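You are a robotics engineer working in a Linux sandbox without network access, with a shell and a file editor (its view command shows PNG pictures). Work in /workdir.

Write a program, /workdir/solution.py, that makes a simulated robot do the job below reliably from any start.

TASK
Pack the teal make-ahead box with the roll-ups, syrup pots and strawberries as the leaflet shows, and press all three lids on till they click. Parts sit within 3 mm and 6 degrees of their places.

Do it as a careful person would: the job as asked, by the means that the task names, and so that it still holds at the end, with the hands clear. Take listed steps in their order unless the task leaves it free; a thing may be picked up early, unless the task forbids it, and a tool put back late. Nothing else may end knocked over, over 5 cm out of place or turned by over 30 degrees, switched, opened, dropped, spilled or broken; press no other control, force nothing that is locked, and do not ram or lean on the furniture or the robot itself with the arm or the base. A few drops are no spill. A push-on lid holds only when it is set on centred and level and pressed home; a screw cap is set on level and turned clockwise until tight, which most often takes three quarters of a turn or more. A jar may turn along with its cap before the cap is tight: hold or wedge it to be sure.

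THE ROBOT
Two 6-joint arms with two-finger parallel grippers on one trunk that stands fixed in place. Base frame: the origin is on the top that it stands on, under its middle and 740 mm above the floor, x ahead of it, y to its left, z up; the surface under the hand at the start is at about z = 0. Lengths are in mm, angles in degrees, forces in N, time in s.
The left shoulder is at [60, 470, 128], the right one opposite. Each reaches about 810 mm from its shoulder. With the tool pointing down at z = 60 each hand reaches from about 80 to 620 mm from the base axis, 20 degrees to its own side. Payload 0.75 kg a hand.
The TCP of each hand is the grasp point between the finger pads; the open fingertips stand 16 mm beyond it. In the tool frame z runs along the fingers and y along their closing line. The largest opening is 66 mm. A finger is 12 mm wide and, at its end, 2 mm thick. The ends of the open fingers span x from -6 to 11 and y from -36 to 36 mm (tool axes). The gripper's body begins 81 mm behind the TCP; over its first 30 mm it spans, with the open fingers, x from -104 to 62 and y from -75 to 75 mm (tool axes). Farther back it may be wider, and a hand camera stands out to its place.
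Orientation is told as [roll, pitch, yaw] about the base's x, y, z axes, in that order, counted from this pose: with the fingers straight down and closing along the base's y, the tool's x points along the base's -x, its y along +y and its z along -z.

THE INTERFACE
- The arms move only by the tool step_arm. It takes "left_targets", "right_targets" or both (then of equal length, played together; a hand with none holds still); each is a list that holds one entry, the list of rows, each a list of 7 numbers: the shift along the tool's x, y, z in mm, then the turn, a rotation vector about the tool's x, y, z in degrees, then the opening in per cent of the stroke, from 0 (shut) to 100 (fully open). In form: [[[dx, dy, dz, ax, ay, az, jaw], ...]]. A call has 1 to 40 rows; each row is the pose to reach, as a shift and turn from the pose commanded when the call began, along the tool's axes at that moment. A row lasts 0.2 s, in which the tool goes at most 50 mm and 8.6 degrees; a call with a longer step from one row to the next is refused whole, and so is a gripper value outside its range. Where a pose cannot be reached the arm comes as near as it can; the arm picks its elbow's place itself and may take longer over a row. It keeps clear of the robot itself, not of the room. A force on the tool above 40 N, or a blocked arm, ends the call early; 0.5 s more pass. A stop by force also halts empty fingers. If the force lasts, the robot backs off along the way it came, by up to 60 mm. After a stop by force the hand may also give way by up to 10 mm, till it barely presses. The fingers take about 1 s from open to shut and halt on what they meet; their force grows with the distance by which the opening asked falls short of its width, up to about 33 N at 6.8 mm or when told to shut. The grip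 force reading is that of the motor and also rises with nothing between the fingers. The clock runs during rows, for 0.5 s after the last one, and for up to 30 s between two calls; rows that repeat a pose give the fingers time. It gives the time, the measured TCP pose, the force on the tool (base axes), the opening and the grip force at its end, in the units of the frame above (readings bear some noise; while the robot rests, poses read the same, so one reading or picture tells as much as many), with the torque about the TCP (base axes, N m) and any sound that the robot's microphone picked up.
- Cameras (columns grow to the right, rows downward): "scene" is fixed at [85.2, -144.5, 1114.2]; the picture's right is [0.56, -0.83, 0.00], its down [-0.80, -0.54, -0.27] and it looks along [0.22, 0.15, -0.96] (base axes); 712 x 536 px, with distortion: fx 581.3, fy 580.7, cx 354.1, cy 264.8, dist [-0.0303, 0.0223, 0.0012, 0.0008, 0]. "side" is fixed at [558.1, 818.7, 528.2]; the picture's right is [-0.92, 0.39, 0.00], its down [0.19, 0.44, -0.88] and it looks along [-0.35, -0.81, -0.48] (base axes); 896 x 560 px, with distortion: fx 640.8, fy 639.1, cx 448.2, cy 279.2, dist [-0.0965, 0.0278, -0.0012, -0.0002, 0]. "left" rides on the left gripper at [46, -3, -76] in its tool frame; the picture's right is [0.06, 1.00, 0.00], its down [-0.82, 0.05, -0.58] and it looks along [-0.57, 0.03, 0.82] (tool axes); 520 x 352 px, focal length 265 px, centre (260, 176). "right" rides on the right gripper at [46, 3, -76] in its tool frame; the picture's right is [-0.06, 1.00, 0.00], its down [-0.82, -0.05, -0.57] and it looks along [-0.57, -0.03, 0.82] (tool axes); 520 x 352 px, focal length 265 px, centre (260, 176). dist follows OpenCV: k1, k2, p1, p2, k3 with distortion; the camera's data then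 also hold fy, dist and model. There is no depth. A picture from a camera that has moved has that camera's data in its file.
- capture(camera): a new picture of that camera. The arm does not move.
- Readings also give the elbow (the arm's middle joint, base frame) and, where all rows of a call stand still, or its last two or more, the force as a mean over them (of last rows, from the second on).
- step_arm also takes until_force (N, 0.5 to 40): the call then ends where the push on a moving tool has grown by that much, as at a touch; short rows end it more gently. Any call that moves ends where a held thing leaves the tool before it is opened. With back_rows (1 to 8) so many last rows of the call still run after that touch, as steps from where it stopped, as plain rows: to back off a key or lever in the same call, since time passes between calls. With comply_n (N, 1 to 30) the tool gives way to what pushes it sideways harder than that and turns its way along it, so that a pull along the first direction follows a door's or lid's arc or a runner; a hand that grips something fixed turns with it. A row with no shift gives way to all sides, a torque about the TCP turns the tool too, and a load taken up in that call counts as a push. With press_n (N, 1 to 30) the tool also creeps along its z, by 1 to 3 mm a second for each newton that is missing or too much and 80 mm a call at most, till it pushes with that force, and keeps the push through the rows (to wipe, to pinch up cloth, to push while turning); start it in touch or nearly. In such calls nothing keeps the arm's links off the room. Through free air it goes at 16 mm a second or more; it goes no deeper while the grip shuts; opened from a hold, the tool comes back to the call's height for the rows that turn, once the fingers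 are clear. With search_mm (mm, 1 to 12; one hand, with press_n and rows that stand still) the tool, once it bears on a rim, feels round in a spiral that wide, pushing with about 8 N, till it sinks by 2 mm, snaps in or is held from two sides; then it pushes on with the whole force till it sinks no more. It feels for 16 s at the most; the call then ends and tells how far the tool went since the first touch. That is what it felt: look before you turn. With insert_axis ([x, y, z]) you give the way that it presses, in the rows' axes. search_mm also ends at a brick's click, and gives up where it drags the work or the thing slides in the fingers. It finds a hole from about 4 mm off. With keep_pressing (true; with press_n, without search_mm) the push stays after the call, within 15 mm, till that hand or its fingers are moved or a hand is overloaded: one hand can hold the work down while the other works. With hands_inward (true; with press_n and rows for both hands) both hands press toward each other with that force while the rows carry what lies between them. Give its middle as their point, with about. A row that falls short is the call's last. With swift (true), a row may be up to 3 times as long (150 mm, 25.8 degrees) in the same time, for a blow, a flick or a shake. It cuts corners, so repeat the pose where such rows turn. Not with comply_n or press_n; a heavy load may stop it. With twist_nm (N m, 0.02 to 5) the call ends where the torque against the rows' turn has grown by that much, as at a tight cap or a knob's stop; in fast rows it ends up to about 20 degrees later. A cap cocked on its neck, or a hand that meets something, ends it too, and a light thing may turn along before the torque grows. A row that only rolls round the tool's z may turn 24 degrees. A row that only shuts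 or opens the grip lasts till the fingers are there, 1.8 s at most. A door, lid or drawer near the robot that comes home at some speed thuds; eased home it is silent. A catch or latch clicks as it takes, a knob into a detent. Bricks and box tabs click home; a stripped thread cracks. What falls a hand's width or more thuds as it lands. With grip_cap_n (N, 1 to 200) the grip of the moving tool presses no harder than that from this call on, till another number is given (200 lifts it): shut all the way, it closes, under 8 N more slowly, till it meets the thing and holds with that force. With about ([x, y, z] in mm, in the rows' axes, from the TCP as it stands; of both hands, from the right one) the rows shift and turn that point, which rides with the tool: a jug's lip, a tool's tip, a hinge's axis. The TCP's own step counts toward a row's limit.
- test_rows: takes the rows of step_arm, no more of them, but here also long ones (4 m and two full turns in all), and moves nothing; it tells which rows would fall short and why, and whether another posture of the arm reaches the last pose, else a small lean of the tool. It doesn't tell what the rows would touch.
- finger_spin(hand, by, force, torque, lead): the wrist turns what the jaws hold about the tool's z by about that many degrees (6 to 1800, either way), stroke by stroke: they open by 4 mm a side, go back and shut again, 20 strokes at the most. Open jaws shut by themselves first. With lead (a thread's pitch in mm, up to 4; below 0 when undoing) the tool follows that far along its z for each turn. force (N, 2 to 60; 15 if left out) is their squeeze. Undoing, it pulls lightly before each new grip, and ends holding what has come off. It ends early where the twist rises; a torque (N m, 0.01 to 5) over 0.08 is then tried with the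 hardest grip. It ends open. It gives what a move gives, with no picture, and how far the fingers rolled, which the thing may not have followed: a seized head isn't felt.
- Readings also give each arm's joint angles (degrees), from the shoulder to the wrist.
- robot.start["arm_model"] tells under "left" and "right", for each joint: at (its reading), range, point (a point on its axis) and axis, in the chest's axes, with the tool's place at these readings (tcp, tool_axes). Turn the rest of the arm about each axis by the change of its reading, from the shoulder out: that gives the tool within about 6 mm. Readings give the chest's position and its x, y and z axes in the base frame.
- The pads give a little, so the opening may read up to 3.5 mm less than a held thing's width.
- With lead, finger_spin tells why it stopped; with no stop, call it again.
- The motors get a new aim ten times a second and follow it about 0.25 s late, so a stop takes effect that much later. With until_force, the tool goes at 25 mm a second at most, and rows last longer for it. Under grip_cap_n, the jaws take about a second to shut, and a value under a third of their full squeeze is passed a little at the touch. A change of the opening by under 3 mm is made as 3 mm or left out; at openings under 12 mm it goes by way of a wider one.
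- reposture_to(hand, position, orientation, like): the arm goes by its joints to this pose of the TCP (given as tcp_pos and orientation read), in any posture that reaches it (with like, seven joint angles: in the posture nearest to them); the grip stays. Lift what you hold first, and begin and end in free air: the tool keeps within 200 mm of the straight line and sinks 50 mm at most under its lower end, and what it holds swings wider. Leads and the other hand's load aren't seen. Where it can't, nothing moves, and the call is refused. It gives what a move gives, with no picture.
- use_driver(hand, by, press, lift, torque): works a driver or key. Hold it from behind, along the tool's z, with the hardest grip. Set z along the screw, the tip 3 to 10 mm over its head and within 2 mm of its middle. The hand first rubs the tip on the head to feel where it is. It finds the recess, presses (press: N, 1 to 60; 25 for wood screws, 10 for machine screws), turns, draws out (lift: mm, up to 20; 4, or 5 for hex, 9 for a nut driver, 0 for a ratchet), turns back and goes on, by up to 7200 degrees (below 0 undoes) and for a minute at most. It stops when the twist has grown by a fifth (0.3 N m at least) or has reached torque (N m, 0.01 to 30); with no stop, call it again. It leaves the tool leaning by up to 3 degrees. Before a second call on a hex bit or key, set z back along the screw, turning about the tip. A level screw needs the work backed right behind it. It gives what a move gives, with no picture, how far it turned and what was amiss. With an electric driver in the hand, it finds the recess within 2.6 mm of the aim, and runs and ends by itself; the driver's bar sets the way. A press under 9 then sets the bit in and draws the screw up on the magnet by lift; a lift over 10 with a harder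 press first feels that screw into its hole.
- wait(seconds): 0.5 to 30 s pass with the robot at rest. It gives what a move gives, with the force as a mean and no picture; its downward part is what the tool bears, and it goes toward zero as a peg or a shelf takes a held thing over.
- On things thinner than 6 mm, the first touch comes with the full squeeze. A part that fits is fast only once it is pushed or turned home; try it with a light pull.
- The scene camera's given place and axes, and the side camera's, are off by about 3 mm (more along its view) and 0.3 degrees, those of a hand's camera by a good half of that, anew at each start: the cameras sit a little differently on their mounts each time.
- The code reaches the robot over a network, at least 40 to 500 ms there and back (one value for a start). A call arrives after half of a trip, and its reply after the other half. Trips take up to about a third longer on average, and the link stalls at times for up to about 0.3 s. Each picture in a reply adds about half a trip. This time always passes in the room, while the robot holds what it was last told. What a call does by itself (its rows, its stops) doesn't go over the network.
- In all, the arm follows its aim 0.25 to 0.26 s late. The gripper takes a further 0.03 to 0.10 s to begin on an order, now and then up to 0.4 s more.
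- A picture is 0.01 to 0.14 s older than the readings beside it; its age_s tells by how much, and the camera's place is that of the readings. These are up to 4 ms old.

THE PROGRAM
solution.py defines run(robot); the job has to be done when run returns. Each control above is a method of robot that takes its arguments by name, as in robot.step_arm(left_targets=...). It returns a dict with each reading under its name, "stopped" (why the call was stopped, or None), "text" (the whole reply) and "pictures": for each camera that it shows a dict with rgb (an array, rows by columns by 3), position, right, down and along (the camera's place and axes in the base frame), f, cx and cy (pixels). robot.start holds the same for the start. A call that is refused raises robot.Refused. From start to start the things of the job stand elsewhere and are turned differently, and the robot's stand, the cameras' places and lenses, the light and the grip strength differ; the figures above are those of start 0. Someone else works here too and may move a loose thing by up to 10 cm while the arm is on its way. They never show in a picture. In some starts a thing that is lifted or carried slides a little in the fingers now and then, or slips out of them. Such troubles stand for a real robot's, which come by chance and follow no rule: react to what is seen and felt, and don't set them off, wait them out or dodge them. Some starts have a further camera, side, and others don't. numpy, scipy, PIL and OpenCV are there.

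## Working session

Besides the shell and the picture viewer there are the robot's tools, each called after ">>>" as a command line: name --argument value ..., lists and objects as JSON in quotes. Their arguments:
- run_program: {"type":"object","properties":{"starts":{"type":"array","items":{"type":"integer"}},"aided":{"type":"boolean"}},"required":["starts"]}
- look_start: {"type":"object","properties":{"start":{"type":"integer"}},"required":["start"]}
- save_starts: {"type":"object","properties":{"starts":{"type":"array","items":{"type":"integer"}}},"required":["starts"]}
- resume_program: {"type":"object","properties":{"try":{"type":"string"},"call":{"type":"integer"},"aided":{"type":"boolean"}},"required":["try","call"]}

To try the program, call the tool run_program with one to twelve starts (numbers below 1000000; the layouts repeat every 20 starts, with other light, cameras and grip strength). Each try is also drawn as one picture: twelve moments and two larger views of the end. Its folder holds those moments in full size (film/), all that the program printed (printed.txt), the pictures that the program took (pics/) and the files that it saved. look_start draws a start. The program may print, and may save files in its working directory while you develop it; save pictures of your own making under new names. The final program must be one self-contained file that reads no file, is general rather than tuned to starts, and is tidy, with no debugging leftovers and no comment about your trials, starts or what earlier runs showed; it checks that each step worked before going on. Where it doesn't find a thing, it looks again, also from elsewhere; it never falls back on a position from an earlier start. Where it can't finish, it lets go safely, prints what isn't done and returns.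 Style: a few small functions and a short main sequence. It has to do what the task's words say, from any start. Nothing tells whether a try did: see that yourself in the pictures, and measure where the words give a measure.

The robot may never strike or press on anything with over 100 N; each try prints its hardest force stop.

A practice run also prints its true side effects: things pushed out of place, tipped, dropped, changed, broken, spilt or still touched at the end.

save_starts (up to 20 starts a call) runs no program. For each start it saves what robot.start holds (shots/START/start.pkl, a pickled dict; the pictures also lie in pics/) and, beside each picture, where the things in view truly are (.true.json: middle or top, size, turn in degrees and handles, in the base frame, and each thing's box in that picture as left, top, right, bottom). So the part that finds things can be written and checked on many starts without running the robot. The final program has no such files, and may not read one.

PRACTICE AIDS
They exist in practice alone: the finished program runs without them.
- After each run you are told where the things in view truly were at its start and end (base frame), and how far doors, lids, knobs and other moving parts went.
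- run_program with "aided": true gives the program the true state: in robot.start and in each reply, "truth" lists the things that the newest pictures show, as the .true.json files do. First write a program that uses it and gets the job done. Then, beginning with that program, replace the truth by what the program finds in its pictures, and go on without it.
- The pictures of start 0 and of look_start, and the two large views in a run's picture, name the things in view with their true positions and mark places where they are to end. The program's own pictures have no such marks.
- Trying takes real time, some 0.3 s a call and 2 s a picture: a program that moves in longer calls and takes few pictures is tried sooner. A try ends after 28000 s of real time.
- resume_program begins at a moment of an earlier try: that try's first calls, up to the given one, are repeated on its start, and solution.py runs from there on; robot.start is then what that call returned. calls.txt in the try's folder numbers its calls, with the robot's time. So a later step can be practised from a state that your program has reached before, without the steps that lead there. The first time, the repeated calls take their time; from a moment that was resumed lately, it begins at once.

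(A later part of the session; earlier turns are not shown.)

```bash
cd /workdir; tail -32 runs/016_start40/trace.txt | cut -c1-420; grep -h -A1 "PLACED" runs/010*/printed.txt | cut -c1-250
```

```text
-- approach roll-up left
  #282 t=413 r (205.8 -136.4 210.4 | -70.0 tilt 31.5) o66.1 F[0.4, -0.2, 1.1] g0.1    miss [ 1.6 -1.1 -1.5]
  #283 t=417 l (182.6 238.0 125.5 | 90.0 tilt 14.1) o65.8 F[-0.1, 0.3, 0.7] g0.0    miss [ 1.6  1.8 -0.6]
LOOK 113 #284 left 0.4s: box ERR(11.0 0.9 -0.2|-0.0); rack NO <0.40/0.41/0>; roll-up ERR(12.0 0.8 1.5|-0.1); roll-up ERR(11.9 1.5 1.4|-0.2); strawberry ERR(11.5 1.5 0.0|-0.5); strawberry ERR(12.0 1.9 -0.1|-0.6); long divider ERR(10.6 1.5 0.0|-0.0); short divider ERR(10.9 0.2 0.8|-0.6); roll-up NO <0.40/0.38/0 0.40/0.39/0 0.39/0.38/0>
PRINT Setback: the roll-up is not where it was

-- recover
  #285 t=420 l (279.6 280.6 218.6 | 49.2 tilt 7.0) o65.8 F[-1.3, 1.1, -2.1] g0.0    miss [-0.7 -1.4  1.1]
LOOK 114 #286 left 1.0s: box ERR(11.0 0.9 -0.2|-0.0); rack NO <0.51/0.47/1>; roll-up ERR(12.0 0.8 1.5|-0.1); roll-up ERR(12.0 1.5 1.4|-0.2); pot lid ERR(9.2 0.8 0.1|0.0); strawberry ERR(11.6 1.6 -0.0|-0.6); strawberry ERR(12.0 1.9 -0.1|-0.7); long divider ERR(10.6 1.4 0.0|-0.0); short divider ERR(10.9 0.1 0.8|-0.6); SOUGHT roll-up MISSING
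  #287 t=425 l (250.5 490.6 248.1 | 129.8 tilt 0.6) o65.8 F[-0.6, -0.1, -0.8] g0.1    miss [ 0.5  0.6 -1.9]
  #288 t=429 r (250.8 -490.6 247.9 | -129.7 tilt 1.0) o66.1 F[-2.3, 0.4, -2.0] g0.0    miss [ 0.8 -0.6 -2.1]
LOOK 115 #289 scene 0.9s: SOUGHT roll-up MISSING
  #290 t=433 l (220.3 213.8 217.1 | 81.4 tilt 6.8) o65.8 F[-0.8, 0.7, -1.5] g0.1    miss [ 1.3  0.  -0.4]
LOOK 116 #291 left 1.1s: box ERR(11.0 0.8 -0.2|-0.0); rack ERR(9.0 2.8 0.6|-0.3); roll-up ERR(12.1 0.8 1.5|-0.1); roll-up ERR(12.0 1.4 1.4|-0.2); pot lid ERR(9.2 0.7 0.2|0.0); pot lid ERR(8.8 -0.6 0.5|0.0); strawberry ERR(11.6 1.6 -0.0|-0.7); long divider ERR(10.6 1.4 0.0|-0.0); short divider ERR(10.9 0.1 0.8|-0.6); SOUGHT roll-up MISSING
  #292 t=437 l (243.1 436.3 216.2 | 67.0 tilt 7.2) o65.8 F[0.7, -0.3, 0.3] g0.0    miss [-0.7  0.4 -1.3]
LOOK 117 #293 left 1.0s: box ERR(11.0 0.8 -0.2|-0.0); rack NO <0.54/0.53/1>; roll-up ERR(12.1 0.8 1.5|-0.1); roll-up ERR(12.0 1.4 1.4|-0.2); pot lid ERR(9.2 0.7 0.2|0.0); pot lid ERR(8.8 -0.6 0.5|0.0); strawberry ERR(11.6 1.6 -0.0|-0.7); strawberry ERR(12.1 1.9 -0.1|-0.7); long divider ERR(10.6 1.4 0.0|-0.0); short divider ERR(10.9 0.1 0.8|-0.6); syrup pot ERR(12.6 1.4 0.2|0.0); syrup pot ERR(13.1 1.8 0.2|0.0); SOUGH
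  #294 t=441 l (312.8 191.2 217.1 | 131.8 tilt 6.8) o65.8 F[-1.2, 1.7, -1.0] g0.0    miss [ 0.6  0.4 -0.3]
LOOK 118 #295 left 0.9s: box ERR(11.0 0.8 -0.2|-0.0); rack ERR(9.1 2.8 0.6|-0.3); roll-up ERR(12.1 0.8 1.5|-0.1); roll-up ERR(12.3 0.2 1.6|0.0); roll-up ERR(12.0 1.4 1.4|-0.2); long divider ERR(10.6 1.3 0.0|-0.0); short divider ERR(10.9 0.0 0.8|-0.6); SOUGHT roll-up MISSING
  #296 t=445 l (282.6 379.6 217.2 | 157.8 tilt 6.9) o65.8 F[2.6, -1.1, 0.2] g0.0    miss [-0.8 -2.9 -0.3]
LOOK 119 #297 left 1.0s: box ERR(11.0 0.7 -0.2|-0.0); roll-up ERR(12.1 0.7 1.5|-0.1); roll-up ERR(12.3 0.1 1.6|0.0); roll-up ERR(12.0 1.4 1.4|-0.2); strawberry ERR(11.6 1.5 -0.0|-0.7); strawberry ERR(12.1 1.9 -0.2|-0.8); syrup pot ERR(12.6 1.4 0.2|0.0); syrup pot ERR(13.2 1.8 0.2|0.0); roll-up d[-3.1  0.   0.  -0.   0.  -0. ] ERR(-162.4 -21.0 -9.2|-0.3); SOUGHT roll-up (209.6 204.0 12.8 | 89.7 tilt 0.0)
-- approach roll-up left
  #298 t=450 r (206.1 -135.5 208.9 | -70.1 tilt 31.3) o66.1 F[-1.2, -2.9, -0.4] g0.0    miss [ 1.7  0.2 -3. ]
  #299 t=454 l (183.1 238.4 125.5 | 89.8 tilt 14.2) o65.8 F[-0.1, -1.8, 1.4] g0.0    miss [ 1.6  2.2 -0.6]
LOOK 120 #300 left 0.4s: box ERR(11.1 0.7 -0.2|-0.0); rack ERR(9.2 2.7 0.6|-0.3); roll-up ERR(12.2 0.6 1.5|-0.1); roll-up ERR(12.1 1.2 1.4|-0.2); strawberry ERR(11.6 1.5 -0.1|-0.8); strawberry ERR(12.1 1.9 -0.2|-0.9); long divider ERR(10.7 1.2 0.0|-0.0); short divider ERR(11.0 -0.1 0.8|-0.6); roll-up NO <0.40/0.38/0 0.39/0.38/0 0.39/0.38/0>
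PRINT Setback: the roll-up is not where it was

-- recover
PRINT Stopped: the roll-up could not be put in place

  #301 t=457 l (250.3 491.3 247.2 | 129.9 tilt 0.8) o65.8 F[-1.1, 0.4, -1.9] g0.1    miss [ 0.3  1.3 -2.8]
  #302 t=462 r (249.5 -491.1 249.4 | -130.0 tilt 0.7) o66.1 F[-1.7, 0.0, -1.7] g0.1    miss [-0.5 -1.1 -0.6]
PRINT Not done: roll-up, roll-up, roll-up, roll-up, syrup pot, syrup pot, pot lid, pot lid, strawberry, strawberry, box lid
PLACED long divider [-1.28  0.05  0.64  0.33  0.79  0.01]
   TRUE in box long divider (8.0 1.0 4.0 | -90.0 tilt 0.0) t0
--
PLACED short divider [ 1.07  0.39 -1.69 -1.75 -0.25 -0.04]
   TRUE in box short divider (60.0 1.0 4.0 | -1.0 tilt 0.0) t0
--
PLACED rack [ 10.73   1.67  21.07  -0.23 -21.09   0.28]
   TRUE in box rack (-51.0 1.0 22.0 | 0.0 tilt 0.0) t22
--
PLACED roll-up [ 1.39  6.59  8.05  1.25 -0.96 -0.38]
   TRUE in box roll-up (-221.0 285.0 9.2 | 0.0 tilt 0.0) t6 (-221.0 229.0 9.2 | 0.0 tilt 0.0) t6 (-221.0 173.0 9.2 | 0.0 tilt 0.0) t6 (-62.0 64.0 27.2 | -1.0 tilt 0.0) t20
--
PLACED roll-up [ 2.21  3.13  5.36  0.89 -1.25  0.49]
   TRUE in box roll-up (-221.0 285.0 9.2 | 0.0 tilt 0.0) t6 (-221.0 229.0 9.2 | 0.0 tilt 0.0) t6 (-62.0 30.0 27.2 | -3.0 tilt 0.0) t24 (-62.0 68.0 26.2 | -5.0 tilt 0.0) t19
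--
PLACED roll-up [ 2.58 -5.04  8.12 -0.37 -0.91  0.32]
   TRUE in box roll-up (-222.0 285.0 9.2 | 0.0 tilt 0.0) t6 (-63.0 -66.0 27.2 | 3.0 tilt 0.0) t40 (-63.0 30.0 27.2 | -3.0 tilt 0.0) t23 (-63.0 69.0 26.2 | -5.0 tilt 0.0) t20
--
PLACED roll-up [ 2.53  0.49  4.08  0.47 -0.85 -1.07]
   TRUE in box roll-up (-62.0 -28.0 27.2 | 3.0 tilt 0.0) t19 (-63.0 -66.0 26.2 | 5.0 tilt 0.0) t56 (-62.0 30.0 27.2 | -3.0 tilt 0.0) t22 (-62.0 69.0 26.2 | -5.0 tilt 0.0) t21
--
PLACED syrup pot [-0.28  0.45  0.21  0.67 -0.47 -0.05]
   TRUE in box syrup pot (-407.0 61.0 4.5 | 0.0 tilt 0.0) t0 (82.0 47.0 4.5 | -60.0 tilt 0.0) t0
--
PLACED syrup pot [-0.72 -0.24  2.45 -0.13 -0.23  0.09]
   TRUE in box syrup pot (84.0 -47.0 4.5 | -76.0 tilt 0.0) t0 (82.0 47.0 4.5 | -60.0 tilt 0.0) t0
--
PLACED pot lid [ 1.15  0.09  3.68 -0.9   3.32  0.12]
   TRUE in box pot lid (82.0 47.0 30.8 | 12.0 tilt 0.0) t0 (446.0 68.0 3.8 | -13.0 tilt 0.0) t0
--
PLACED pot lid [11.31  5.52 12.6   2.13  0.68 -1.02]
   TRUE in box pot lid (82.0 47.0 29.8 | 12.0 tilt 0.0) t0 (446.0 67.0 3.8 | -10.0 tilt 0.0) t0
--
PLACED strawberry [-1.06  0.36  1.77 -0.01  0.47 -0.07]
   TRUE in box strawberry (-257.0 53.0 4.6 | 0.0 tilt 0.0) t0 (35.0 46.0 3.6 | 91.0 tilt 0.0) t0
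--
PLACED strawberry [ 2.73 -0.01  4.54 -0.41  0.02 -0.05]
   TRUE in box strawberry (-186.0 31.0 4.6 | 29.0 tilt 0.0) t40 (35.0 47.0 3.6 | 91.0 tilt 0.0) t0
--
PLACED box lid [ 0.25 -1.98 -1.12 -1.24  0.1  -0.41]
   TRUE in box box lid (315.0 222.0 4.5 | 0.0 tilt 0.0) t0
```

```bash
cd /workdir; sed 's/ ERR([^)]*)//g' runs/016_start40/trace.txt | cut -c1-330 | awk '/LOOK 9[2-9] /{f=1} f' | head -48; python3 dev/lv.py 016 104-107,113,119 3 1.2
```

```text
LOOK 92 #235 right 0.4s: box <0.94/0.90/0 0.95/0.91/0>; rack; roll-up; roll-up; roll-up; long divider; short divider; roll-up <0.59/0.59/3 0.67/0.67/2> d[ 0.7  0.5 -3.  -0.   1.5  0.4]
LOOK 93 #236 left 0.3s: box <1.00/0.98/0 1.00/0.98/0>; rack; pot lid; roll-up <0.68/0.68/2 0.70/0.69/1> d[ 0.5  0.2 -0.6 -0.1 -1.2  0. ]
  #237 t=336 l (132.4 57.7 50.3 | 90.8 tilt 15.0) o21.2 F[-0.4, -1.2, 0.2] g4.3    miss [ 0.2 -0.  -0.4]
  #238 t=337 l (132.6 57.8 41.5 | 90.7 tilt 15.0) o21.2 F[-0.5, -0.2, 0.9] g4.0    miss [0.5 0.1 0.8]
LOOK 94 #239 right 0.4s: box <0.95/0.91/1 0.96/0.91/0>; rack; roll-up; roll-up; roll-up; long divider; short divider; roll-up <0.60/0.60/0 0.62/0.62/0>
LOOK 95 #240 left 0.2s: box <1.00/0.91/0 1.00/0.92/0>; rack; long divider; roll-up NO <0.33/0.33/0 0.51/0.50/6>
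-- insert roll-up left
  #241 t=340 l (131.7 57.8 38.3 | 90.2 tilt 15.3) o21.2 F[0.6, -1.4, 1.2] g3.8    miss [-0.4  0.  -0.2]
  #242 t=341 l (131.4 58.2 28.4 | 90.2 tilt 15.4) o21.2 F[0.2, -0.3, 1.2] g3.9    miss [-0.7  0.5 -0.1]
LOOK 96 #243 right 0.3s: box; rack; roll-up; roll-up; roll-up; long divider; short divider; roll-up NO <0.38/0.38/0 0.37/0.37/0>
LOOK 97 #244 left 0.2s: box; rack; long divider; roll-up NO <0.20/0.20/0 0.23/0.23/1>
PRINT Setback: the roll-up is not where it was

-- recover
  #245 t=343 l (131.3 58.1 28.3 | 90.4 tilt 15.5) o21.2 F[0.4, 0.2, 3.3] g4.0   
-- carry roll-up left
  #246 t=346 l (130.6 58.5 88.3 | 90.5 tilt 15.7) o21.2 F[0.5, -0.2, -2.6] g4.7    miss [-0.7  0.5 -0.2]
  #247 t=347 l (131.8 57.7 89.8 | 90.5 tilt 15.4) o21.2 F[-0.7, 2.7, -1.3] g4.4    miss [-0.3 -0.   1.2]
LOOK 98 #248 right 0.5s: box <0.93/0.90/0 0.94/0.91/0>; rack; roll-up; roll-up; roll-up; long divider; short divider; roll-up <0.83/0.82/1 0.85/0.84/0>
LOOK 99 #249 left 0.3s: box <1.00/0.98/0 1.00/0.99/0>; rack; pot lid; roll-up <0.71/0.71/0 0.73/0.72/1>
  #250 t=350 l (131.4 58.1 49.5 | 90.4 tilt 15.4) o21.2 F[0.7, -0.4, 0.4] g3.7    miss [-0.6  0.4 -1.2]
  #251 t=351 l (131.7 57.5 40.4 | 90.4 tilt 15.4) o21.2 F[-0.1, -0.3, 0.6] g4.7    miss [-0.3 -0.2 -0.3]
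LOOK 100 #252 right 0.4s: box <0.94/0.90/1 0.94/0.91/0>; rack; roll-up; roll-up; roll-up; long divider; short divider; roll-up <0.64/0.63/0 0.66/0.65/0>
LOOK 101 #253 left 0.3s: box <1.00/0.91/0 1.00/0.90/0>; rack; long divider; roll-up <0.33/0.33/0 0.58/0.56/5> d[-1.4 -0.9  4.5 -0.2 -7.9 -1.7]
-- insert roll-up left
  #254 t=354 l (131.6 59.5 34.0 | 92.3 tilt 19.9) o21.2 F[1.9, -3.6, -1.3] g3.9    miss [ 0.6 -0.1 -0.1]
  #255 t=356 l (131.5 59.3 28.4 | 92.8 tilt 20.3) o20.9 F[0.7, 4.2, 12.9] g3.1    miss [ 0.4 -0.4  4.4]
LOOK 102 #256 right 0.4s: box; rack; roll-up; roll-up; roll-up; long divider; short divider; roll-up <0.47/0.47/1 0.71/0.71/1> d[-0.4  0.4 -2.2  0.1  1.8  0.4]
LOOK 103 #257 left 0.2s: box; rack; long divider; roll-up NO <0.23/0.25/1 0.26/0.26/2>
  #258 t=358 l (131.2 57.8 28.6 | 92.3 tilt 19.2) o20.9 F[-3.0, 6.9, 10.4] g2.6    miss [-0.3 -2.   6.3]
-- let_go roll-up left
  #259 t=359 l (132.9 56.8 29.5 | 91.6 tilt 19.1) o30.2 F[0.8, 5.5, 10.8] g0.0   
  #260 t=362 l (146.9 69.2 83.2 | 91.8 tilt 18.9) o31.9 F[-0.3, 0.5, -2.1] g0.0    miss [ 0.1 -0.3 -0.6]
-- approach roll-up left
  #261 t=366 r (249.1 -490.7 246.9 | -130.2 tilt 0.8) o66.1 F[-0.5, 1.1, -2.4] g0.1    miss [-0.9 -0.7 -3.1]
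  #262 t=367 l (161.1 87.4 138.1 | 89.8 tilt 14.1) o65.8 F[-2.6, 2.6, -0.3] g0.0    miss [0.7 0.  0.5]
LOOK 104 #263 left 0.4s: box; rack NO <0.93/0.78/36>; pot lid; long divider; short divider; roll-up NO <0.40/0.39/1 0.47/0.47/1 0.46/0.46/1>
PRINT Setback: the roll-up is not where it was

-- recover
  #264 t=372 l (251.0 490.2 246.3 | 129.6 tilt 1.1) o65.8 F[-1.5, -0.6, -1.6] g0.0    miss [ 1.   0.2 -3.7]
  #265 t=376 r (173.3 -39.2 215.1 | -67.6 tilt 6.3) o66.1 F[-0.9, -3.2, -2.0] g0.1    miss [-0.5  0.8 -3.1]
LOOK 105 #266 right 1.1s: box; rack; long divider; short divider; SOUGHT roll-up MISSING
  #267 t=378 l (249.9 490.0 250.5 | 130.5 tilt 0.1) o65.8 F[-0.1, 0.5, -0.7] g0.0    miss [-0.1  0.   0.5]
  #268 t=382 r (248.8 -490.8 248.4 | -130.0 tilt 0.4) o66.1 F[-1.5, 0.4, -2.0] g0.0    miss [-1.2 -0.8 -1.6]
LOOK 106 #269 scene 0.9s: SOUGHT roll-up MISSING
  #270 t=386 l (219.0 213.3 216.0 | 81.4 tilt 6.3) o65.8 F[-1.9, 1.8, -1.7] g0.0    miss [-0.  -0.5 -1.4]
LOOK 107 #271 left 1.0s: box; rack; roll-up; roll-up; pot lid; pot lid; strawberry; long divider; short divider; SOUGHT roll-up MISSING
```

View /workdir/w/s.png

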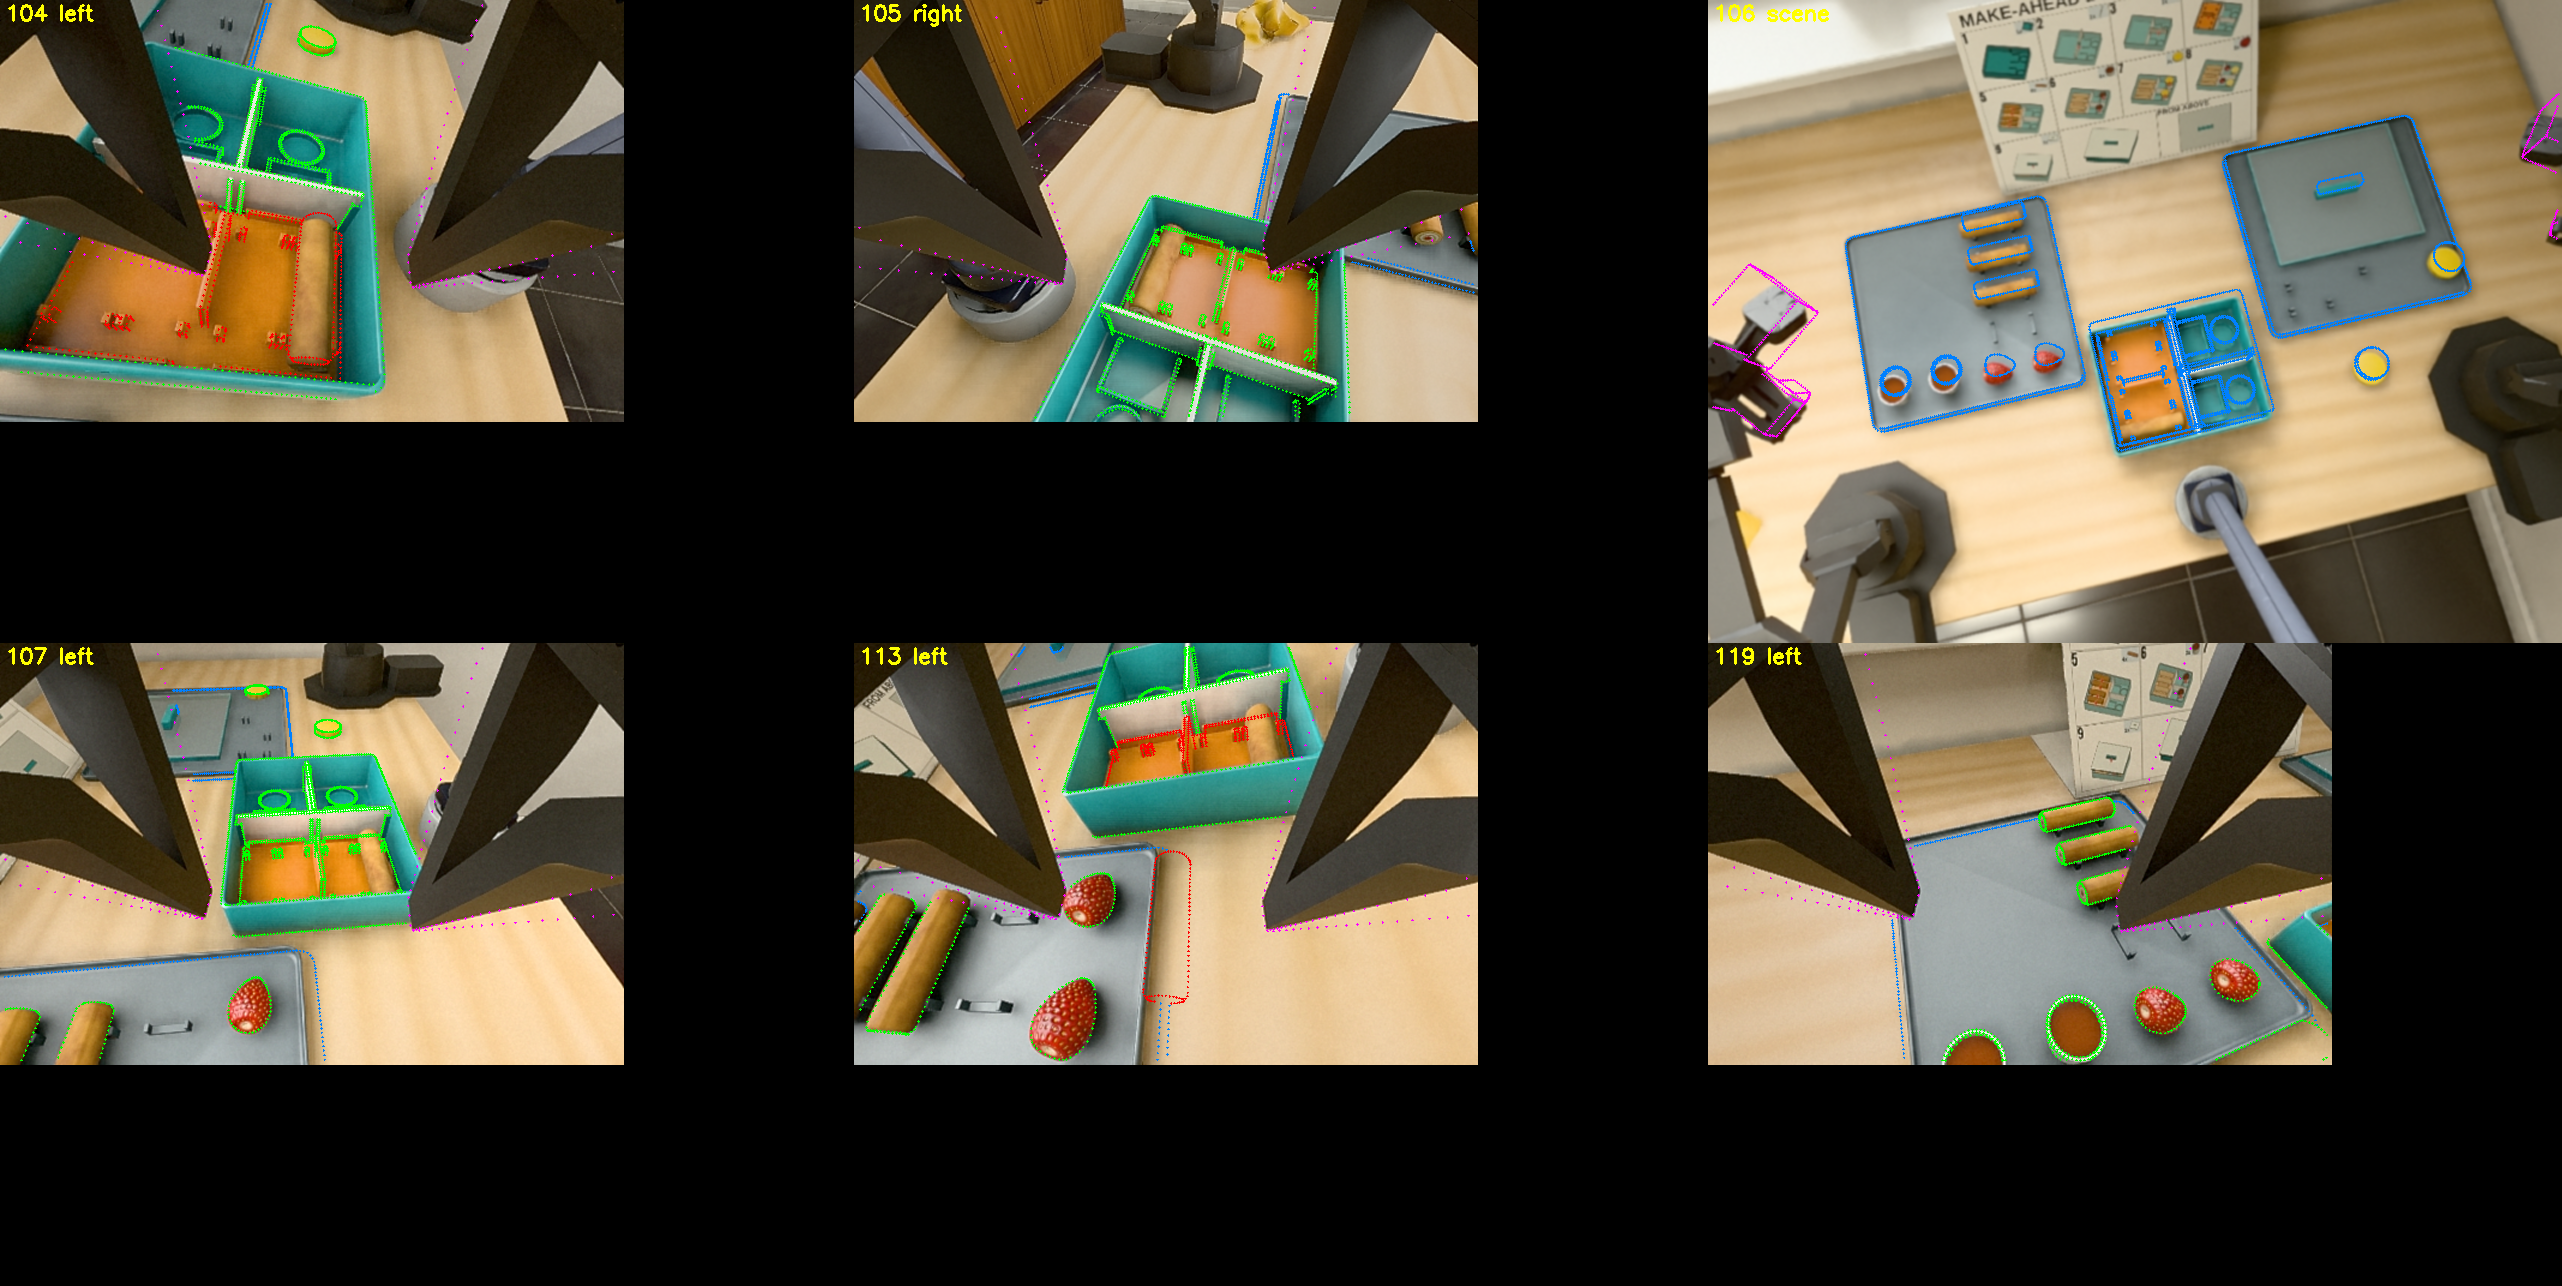

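```bash
cd /workdir; wc -l dev/src/*.py dev/*.py; cat dev/src/a_geometry.py dev/src/b_vision.py
```

```text
   168 dev/src/a_geometry.py
   186 dev/src/b_vision.py
   183 dev/src/c_parts.py
    66 dev/src/d_belief.py
   209 dev/src/e_arm.py
   160 dev/src/f_room.py
   350 dev/src/g_job.py
    30 dev/b1.py
    18 dev/c1.py
    22 dev/c2.py
    94 dev/dbg.py
    18 dev/ex1.py
    42 dev/ex2.py
    32 dev/ex3.py
    34 dev/ex4.py
    58 dev/exlib.py
    25 dev/f1.py
    42 dev/fit.py
    48 dev/k1.py
    57 dev/k2.py
    27 dev/k3.py
    12 dev/k4.py
    13 dev/kin_test.py
    33 dev/lv.py
    70 dev/p1.py
    24 dev/p2.py
    22 dev/p3.py
    10 dev/p4.py
    20 dev/plot.py
    14 dev/q1.py
    12 dev/q2.py
    12 dev/q3.py
    25 dev/q4.py
    19 dev/q5.py
    19 dev/q6.py
    10 dev/r1.py
    34 dev/r2.py
    29 dev/r3.py
    17 dev/r4.py
    19 dev/reachmap.py
    25 dev/replay.py
    14 dev/s1.py
    16 dev/s2.py
    33 dev/s3.py
     9 dev/sheet.py
    21 dev/survey.py
    13 dev/t1.py
     5 dev/t10.py
    10 dev/t11.py
     7 dev/t12.py
     5 dev/t13.py
    19 dev/t14.py
    12 dev/t15.py
     8 dev/t2.py
    17 dev/t3.py
    15 dev/t4.py
    31 dev/t5.py
    11 dev/t6.py
    16 dev/t7.py
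    12 dev/t8.py
    11 dev/t9.py
    73 dev/tool.py
   192 dev/v0.py
    75 dev/x1.py
   169 dev/x2.py
  3102 total
"""Packs the make-ahead box as its leaflet shows and presses the three lids on.

The scene camera finds the things; the hand cameras measure them by matching
outlines of known shapes. The same pictures calibrate the arms, whose motor
readings are some degrees off. Lengths are in mm, angles in degrees.
"""
from collections import namedtuple
from dataclasses import dataclass
from itertools import product

import cv2
import numpy as np
from numpy.linalg import inv, norm
from scipy import ndimage
from scipy.linalg import block_diag
from scipy.spatial import ConvexHull
from scipy.spatial.transform import Rotation


# ---------------------------------------------------------------- geometry

def pose(place=(0, 0, 0), turn=(0, 0, 0)):
    """A 4 x 4 pose from a place and a rotation vector."""
    T = np.eye(4)
    T[:3, :3] = cv2.Rodrigues(np.radians(np.asarray(turn, float)))[0]
    T[:3, 3] = place
    return T


def level(x=0, y=0, z=0, yaw=0):
    return pose((x, y, z), (0, 0, yaw))


def twist(T):
    """The place and the rotation vector of a pose, as six numbers."""
    return np.r_[T[:3, 3], Rotation.from_matrix(T[:3, :3]).as_rotvec(degrees=True)]


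def nudged(T, step):
    return T @ pose(step[:3], step[3:])


DOWN = pose(turn=(0, 180, 0))


def raised(T, height):
    return level(z=height) @ T


def adjoint(T):
    """Turns small steps of the frame T into steps of the frame that T is told in."""
    R = T[:3, :3]
    return np.block([[R, np.radians(np.cross(T[:3, 3], R, axisb=0, axisc=0))], [0 * R, R]])


def heading(T):
    return np.degrees(np.arctan2(T[1, 0], T[0, 0]))


def upright(T, z=None):
    """The level pose with the same place and heading, or else at this height."""
    return level(T[0, 3], T[1, 3], T[2, 3] if z is None else z, heading(T))


def apart(A, B):
    """The distance between two poses, seen from above."""
    return norm(A[:2, 3] - B[:2, 3])


def wrap(angle, period=360):
    return (angle + period / 2) % period - period / 2


def carried(T, points):
    return np.asarray(points, float) @ T[:3, :3].T + T[:3, 3]


def variances(*spreads):
    return np.diag(np.square(np.array(spreads, float)))


def block(xs, ys, zs):
    return np.array([(x, y, z) for x in xs for y in ys for z in zs], float)


def lathe(profile, sides=32):
    """The corners of a round solid from its (radius, height) profile."""
    a = np.arange(sides) * 2 * np.pi / sides
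    return np.vstack([np.c_[r * np.cos(a), r * np.sin(a), np.full(sides, z)] for r, z in profile])


def rounded(x, y, radius, profile, steps=3):
    """Copies of an (outset, height) profile round a rectangle with round corners."""
    out, z = np.array(profile, float).T
    loop = []
    for k, (sx, sy) in enumerate([(1, 1), (-1, 1), (-1, -1), (1, -1)]):
        for a in (k + np.linspace(0, 1, steps + 1)) * np.pi / 2:
            loop.append(np.c_[sx * (x - radius) + (radius + out) * np.cos(a),
                              sy * (y - radius) + (radius + out) * np.sin(a), z])
    return loop


def wall(loop):
    """The convex pieces between neighbouring profiles of a closed loop."""
    return [np.r_[a, b] for a, b in zip(loop, loop[1:] + loop[:1]) if norm(a - b) > 1e-6]


class Shape:
    """A union of convex solids, with sample points along its edges."""

    def __init__(self, solids, spacing=3.0):
        hulls = [ConvexHull(points) for points in solids]
        self.corners = [h.points[h.vertices] for h in hulls]
        self.planes = [np.unique(h.equations.round(5), axis=0) for h in hulls]
        every = np.vstack(self.corners)
        self.bounds = block(*zip(every.min(0), every.max(0)))
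        samples = []
        for k, hull in enumerate(hulls):
            rows = self._edge_samples(hull, spacing)
            for planes in self.planes[:k] + self.planes[k + 1:]:
                rows = rows[(rows[:, :3] @ planes[:, :3].T + planes[:, 3]).max(1) > 0.02]
            samples.append(rows)
        samples = np.vstack(samples)
        self.points, self.along, self.face_a, self.face_b = np.split(samples[:, :12], 4, axis=1)
        self.length = samples[:, 12]
        self.sharp = (self.face_a * self.face_b).sum(1) < 0.6

    @staticmethod
    def _edge_samples(hull, spacing):
        rows, normals = [], hull.equations[:, :3]
        for i, triangle in enumerate(hull.simplices):
            for corner, j in enumerate(hull.neighbors[i]):
                if j > i and normals[i] @ normals[j] < 0.9999:
                    a, b = hull.points[np.delete(triangle, corner)]
                    size = norm(b - a)
                    n = max(1, round(size / spacing))
                    rows += [[*(a + (b - a) * (m + 0.5) / n), *(b - a) / size,
                              *normals[i], *normals[j], size / n] for m in range(n)]
        return np.array(rows)

    @staticmethod
    def _near(seen, rays, grow):
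        """Which rays pass through the rectangle round these points of a camera's frame."""
        if seen[:, 2].min() < 5:
            return np.full(len(rays), seen[:, 2].max() > 5)
        flat, margin = seen[:, :2] / seen[:, 2:], (2 * abs(grow) + 0.1) / seen[:, 2].min()
        return ((rays[:, :2] > flat.min(0) - margin) & (rays[:, :2] < flat.max(0) + margin)).all(1)

    def depth(self, T, rays, grow=0.0):
        """How deep the rays (x, y, 1) of a camera go before they meet the shape at T."""
        depth, back = np.full(len(rays), np.inf), inv(T)
        if not self._near(carried(T, self.bounds), rays, grow).any():
            return depth
        origin, ways = back[:3, 3], rays @ back[:3, :3].T
        for corners, planes in zip(self.corners, self.planes):
            near = self._near(carried(T, corners), rays, grow)
            if near.any():
                slope = ways[near] @ planes[:, :3].T + 1e-12
                t = -(planes[:, :3] @ origin + planes[:, 3] - grow) / slope
                enter, leave = np.where(slope < 0, t, 0).max(1), np.where(slope > 0, t, np.inf).min(1)
                depth[near] = np.minimum(depth[near], np.where(enter < leave, enter, np.inf))
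        return depth

    def gap(self, points):
        """About how far the nearest of these points is from the shape, up to 15; negative inside."""
        low, high = self.bounds[0] - 15, self.bounds[-1] + 15
        points = points[((points > low) & (points < high)).all(1)]
        return min((points @ planes[:, :3].T + planes[:, 3]).max(1).min(initial=15) for planes in self.planes)


# ---------------------------------------------------------------- pictures

WOOD = np.array([190, 152, 110])
WOOD_RANGE = ((18, 46), (0.25, 0.58), (60, 252))


def in_range(image, bounds):
    """From 0 to 1: whether colours lie within soft bounds of hue, saturation and value."""
    hsv = cv2.cvtColor(image.astype(np.float32), cv2.COLOR_RGB2HSV)
    hsv[..., 0] = (hsv[..., 0] + 60) % 360 - 60
    low, high = np.array(bounds, float).T
    return np.clip(np.minimum(hsv - low, high - hsv) / (4, 0.12, 50) + 0.5, 0, 1).prod(-1)


class View:
    """A picture without distortion."""

    def __init__(self, picture):
        rgb = picture["rgb"]
        self.focal = picture["f"]
        self.centre = np.array([picture["cx"], picture["cy"]]) - 0.5
        if picture.get("dist") is not None:
            u, v = self.centre
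            given = np.array([[self.focal, 0, u], [0, picture["fy"], v], [0, 0, 1]])
            ideal = np.array([[self.focal, 0, u], [0, self.focal, v], [0, 0, 1]])
            rgb = cv2.undistort(rgb, given, np.array(picture["dist"], float), None, ideal)
        self.image = cv2.GaussianBlur(rgb.astype(np.float32), (0, 0), 0.6)
        self.size = np.array(rgb.shape[1::-1])
        turn = Rotation.from_matrix(np.c_[picture["right"], picture["down"], picture["along"]])
        self.told_pose = pose(picture["position"], turn.as_rotvec(degrees=True))

    def pixels(self, points):
        return points[..., :2] / points[..., 2:] * self.focal + self.centre

    def rays(self, pixels):
        return np.c_[(pixels - self.centre) / self.focal, np.ones(len(pixels))]

    def holds(self, pixels):
        return ((pixels > 3) & (pixels < self.size - 4)).all(-1)

    def colours(self, pixels):
        return cv2.remap(self.image, pixels.astype(np.float32), None, cv2.INTER_LINEAR,
                         borderMode=cv2.BORDER_REPLICATE)

    def likeness(self, bounds):
        """How well each pixel lies in a colour range, with the table top as a white card."""
        wood = in_range(self.image, WOOD_RANGE) > 0.5
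        gain = WOOD / np.median(self.image[wood], axis=0) if wood.mean() > 0.03 else 1
        return in_range(self.image * gain, bounds)


class Outline:
    """The edges of a shape that a view shows, given the shape's pose T in the camera."""

    def __init__(self, view, shape, T, covers=()):
        points, turn = carried(T, shape.points), T[:3, :3]
        front_a = (shape.face_a @ turn.T * points).sum(1) < 0
        front_b = (shape.face_b @ turn.T * points).sum(1) < 0
        drawn = np.where(shape.sharp, front_a | front_b, front_a ^ front_b)
        i = np.flatnonzero(drawn & (points[:, 2] > 20))
        i = i[view.holds(view.pixels(points[i]))]
        for cover, place, grow in [*covers, (shape, T, -0.1)]:
            i = i[cover.depth(place, points[i] / points[i, 2:], grow) > points[i, 2] - 0.3]
        points, self.index = points[i], i
        self.pixels, self.play = view.pixels(points), 0.3 * view.focal / points[:, 2]
        step = view.pixels(points + 0.1 * shape.along[i] @ turn.T) - self.pixels + 1e-9
        self.tangent = step / norm(step, axis=1, keepdims=True)
        self.normal = self.tangent @ [[0, 1], [-1, 0]]
        inside = [np.isfinite(shape.depth(T, view.rays(self.pixels + s * self.normal))) for s in (0.6, -0.6)]
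        self.normal[inside[0]] *= -1
        self.outer = inside[0] != inside[1]
        self.weight = np.minimum(10 * norm(step, axis=1) * shape.length[i], 6) * np.where(self.outer, 1, 0.3)
        pull = np.c_[self.normal, -(self.normal * points[:, :2]).sum(1) / points[:, 2]]
        pull = pull * view.focal / points[:, 2:] @ turn
        self.slopes = np.c_[pull, np.radians(np.cross(shape.points[i], pull))]

    def evidence(self, view, tint, reach):
        """Where edges cross each sample's normal, and how much each looks like the shape's."""
        steps = np.arange(-2 * reach - 6, 2 * reach + 7) / 2
        line = self.pixels[:, None] + steps[:, None] * self.normal[:, None]
        strips = [view.colours(line + s * self.tangent[:, None]) for s in (-1, 0, 1)]
        colour = sum(strips) / 3
        scale = ndimage.uniform_filter1d(colour.mean(2), 9, axis=1) + 40
        change = norm(np.roll(colour, -1, 1) - np.roll(colour, 1, 1), axis=2) / scale
        sideways = norm(strips[2] - strips[0], axis=2) / scale / 2
        before, after = np.roll(change, 1, 1), np.roll(change, -1, 1)
        peak = (change > before) & (change >= after) & (abs(steps) <= reach)
        offset = steps + peak * 0.25 * (before - after) / np.minimum(before - 2 * change + after, -1e-6)
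        hue = tint(colour)
        drop = np.clip(np.roll(hue, 4, 1) - np.roll(hue, -4, 1), -0.2, 0.8)
        likeness = np.where(self.outer[:, None], 0.2 + drop, 0.6)
        return offset, peak * likeness * change ** 2 / (change ** 2 + 4 * sideways ** 2 + 0.04 ** 2)


def best_guess(outline, strength, doubt, reach):
    """The step of pose, among those that the doubt allows, that lays most samples on edges."""
    random = np.random.default_rng(0)
    rows, middle = np.arange(len(strength))[:, None], strength.shape[1] // 2
    mean, spread, firmness = np.zeros(6), doubt, inv(doubt)
    for blur in np.geomspace(max(reach / 5, 1.5), 0.8, 6):
        field = np.minimum(ndimage.gaussian_filter1d(strength, 2 * blur, axis=1) * 5 * blur, 1)
        guesses = random.multivariate_normal(mean, spread, 600, check_valid="ignore")
        columns = np.clip(np.rint(2 * outline.slopes @ guesses.T).astype(int) + middle, 0, 2 * middle)
        score = 0.1 * outline.weight @ field[rows, columns] - 0.5 * (guesses @ firmness * guesses).sum(1)
        best = guesses[np.argsort(score)[-30:]]
        mean, spread = best[-8:].mean(0), 1.5 * np.cov(best.T)
    return mean


Fit = namedtuple("Fit", "pose information pull share score surprise")


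def match(view, shape, tint, T, doubt, covers=()):
    """Lays a shape on its edges, starting from T with the covariance doubt.

    Gives the pose, the information and the pull that the edges have on it, and how much
    they confirm of the silhouette (share) and of all edges (score); None if little is in view.
    """
    expected, firmness = T, inv(doubt)
    for stage in range(4):
        outline = Outline(view, shape, T, covers)
        if outline.weight.sum() < 25:
            return None
        J = outline.slopes
        if stage == 0:
            reach = int(np.clip(3 * np.sqrt(np.percentile((J @ doubt * J).sum(1), 80)), 3, 60))
            T = nudged(T, best_guess(outline, outline.evidence(view, tint, reach)[1], doubt, reach))
            continue
        offset, strength = outline.evidence(view, tint, 7)
        step, so_far = np.zeros(6), twist(inv(expected) @ T)
        for blur in np.geomspace(2.5 / stage, 0.6, 6):
            miss, width = offset - (J @ step)[:, None], np.hypot(blur, outline.play)
            vote = strength * np.exp(-0.5 * (miss / width[:, None]) ** 2)
            total = vote.sum(1)
            weight = outline.weight * total / (total + 0.15) / (15 * width ** 2)
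            information = J.T @ (J * weight[:, None])
            pull = J.T @ (weight * (vote * miss).sum(1) / (total + 1e-9))
            step += np.linalg.solve(information + firmness, pull - firmness @ (so_far + step))
        T = nudged(T, step)
    confirmed = np.minimum(total / np.where(outline.outer, 0.6, 0.45), 1)
    share, score = (np.average(confirmed, weights=outline.weight * k + 1e-6) for k in (outline.outer, 1))
    shift = twist(inv(expected) @ T)
    return Fit(T, information, firmness @ shift, share, score, shift @ firmness @ shift)


CELL = 2.5
TABLE = np.stack(np.meshgrid(np.arange(-40, 600, CELL), np.arange(-620, 660, CELL), indexing="ij"), -1)


def footprint(solids, yaw):
    """A pattern that is positive under the solids and negative round them."""
    corners = [carried(level(yaw=yaw), solid)[:, 1::-1] / CELL for solid in solids]
    half = int(abs(np.vstack(corners)).max()) + 7

    def filled(groups):
        mask = np.zeros((2 * half + 1, 2 * half + 1), np.uint8)
        for points in groups:
            cv2.fillConvexPoly(mask, cv2.convexHull(np.rint((points + half) * 8).astype(np.int32)), 1, shift=3)
        return mask

    inside, distance = filled(corners), ndimage.distance_transform_edt(1 - filled([np.vstack(corners)]))
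    round_it = (distance > 1) & (distance < 5)
    return (inside / inside.sum() - round_it / round_it.sum()).astype(np.float32)


def likely_places(view, camera, kind):
    """Where a kind of thing stands out in its colour: (x, y, yaw), the likeliest first."""
    solids = kind.solids[:kind.coloured]
    corners = np.vstack(solids)
    layers = np.dstack([kind.tint(view.image), view.likeness(kind.colour)]).astype(np.float32)
    plan = np.zeros(TABLE.shape, np.float32)
    for z in np.linspace(corners[:, 2].min(), corners[:, 2].max(), 5)[2:] + 3 - kind.bottom:
        seen = carried(inv(camera), np.dstack([TABLE, np.full(TABLE.shape[:2], z)]))
        pixels = view.pixels(np.maximum(seen, (-np.inf, -np.inf, 1))).astype(np.float32)
        plan += cv2.remap(layers, pixels, None, cv2.INTER_LINEAR, borderMode=cv2.BORDER_REPLICATE) / 3
    plan[..., 1] *= view.holds(pixels) & (TABLE[..., 0] < 540)
    yaws = [0] if len(kind.turns) > 2 else np.arange(0, 180, np.degrees(5 / abs(corners[:, :2]).max()))
    patterns = [footprint(solids, yaw) for yaw in yaws]
    scores = np.array([cv2.filter2D(plan.sum(-1), -1, pattern) * cv2.filter2D(plan[..., 1], -1, pattern.clip(0))
                       for pattern in patterns])
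    best, room = scores.max(0), max(13, int(np.ptp(corners[:, :2], axis=0).min() / CELL))
    peaks = np.argwhere((best == ndimage.maximum_filter(best, room)) & (best > 0.04))
    peaks = sorted(map(tuple, peaks), key=lambda cell: -best[cell])[:kind.count + 6]
    return [(*TABLE[i, j], yaws[scores[:, i, j].argmax()] + twin) for i, j in peaks for twin in kind.twins]
```

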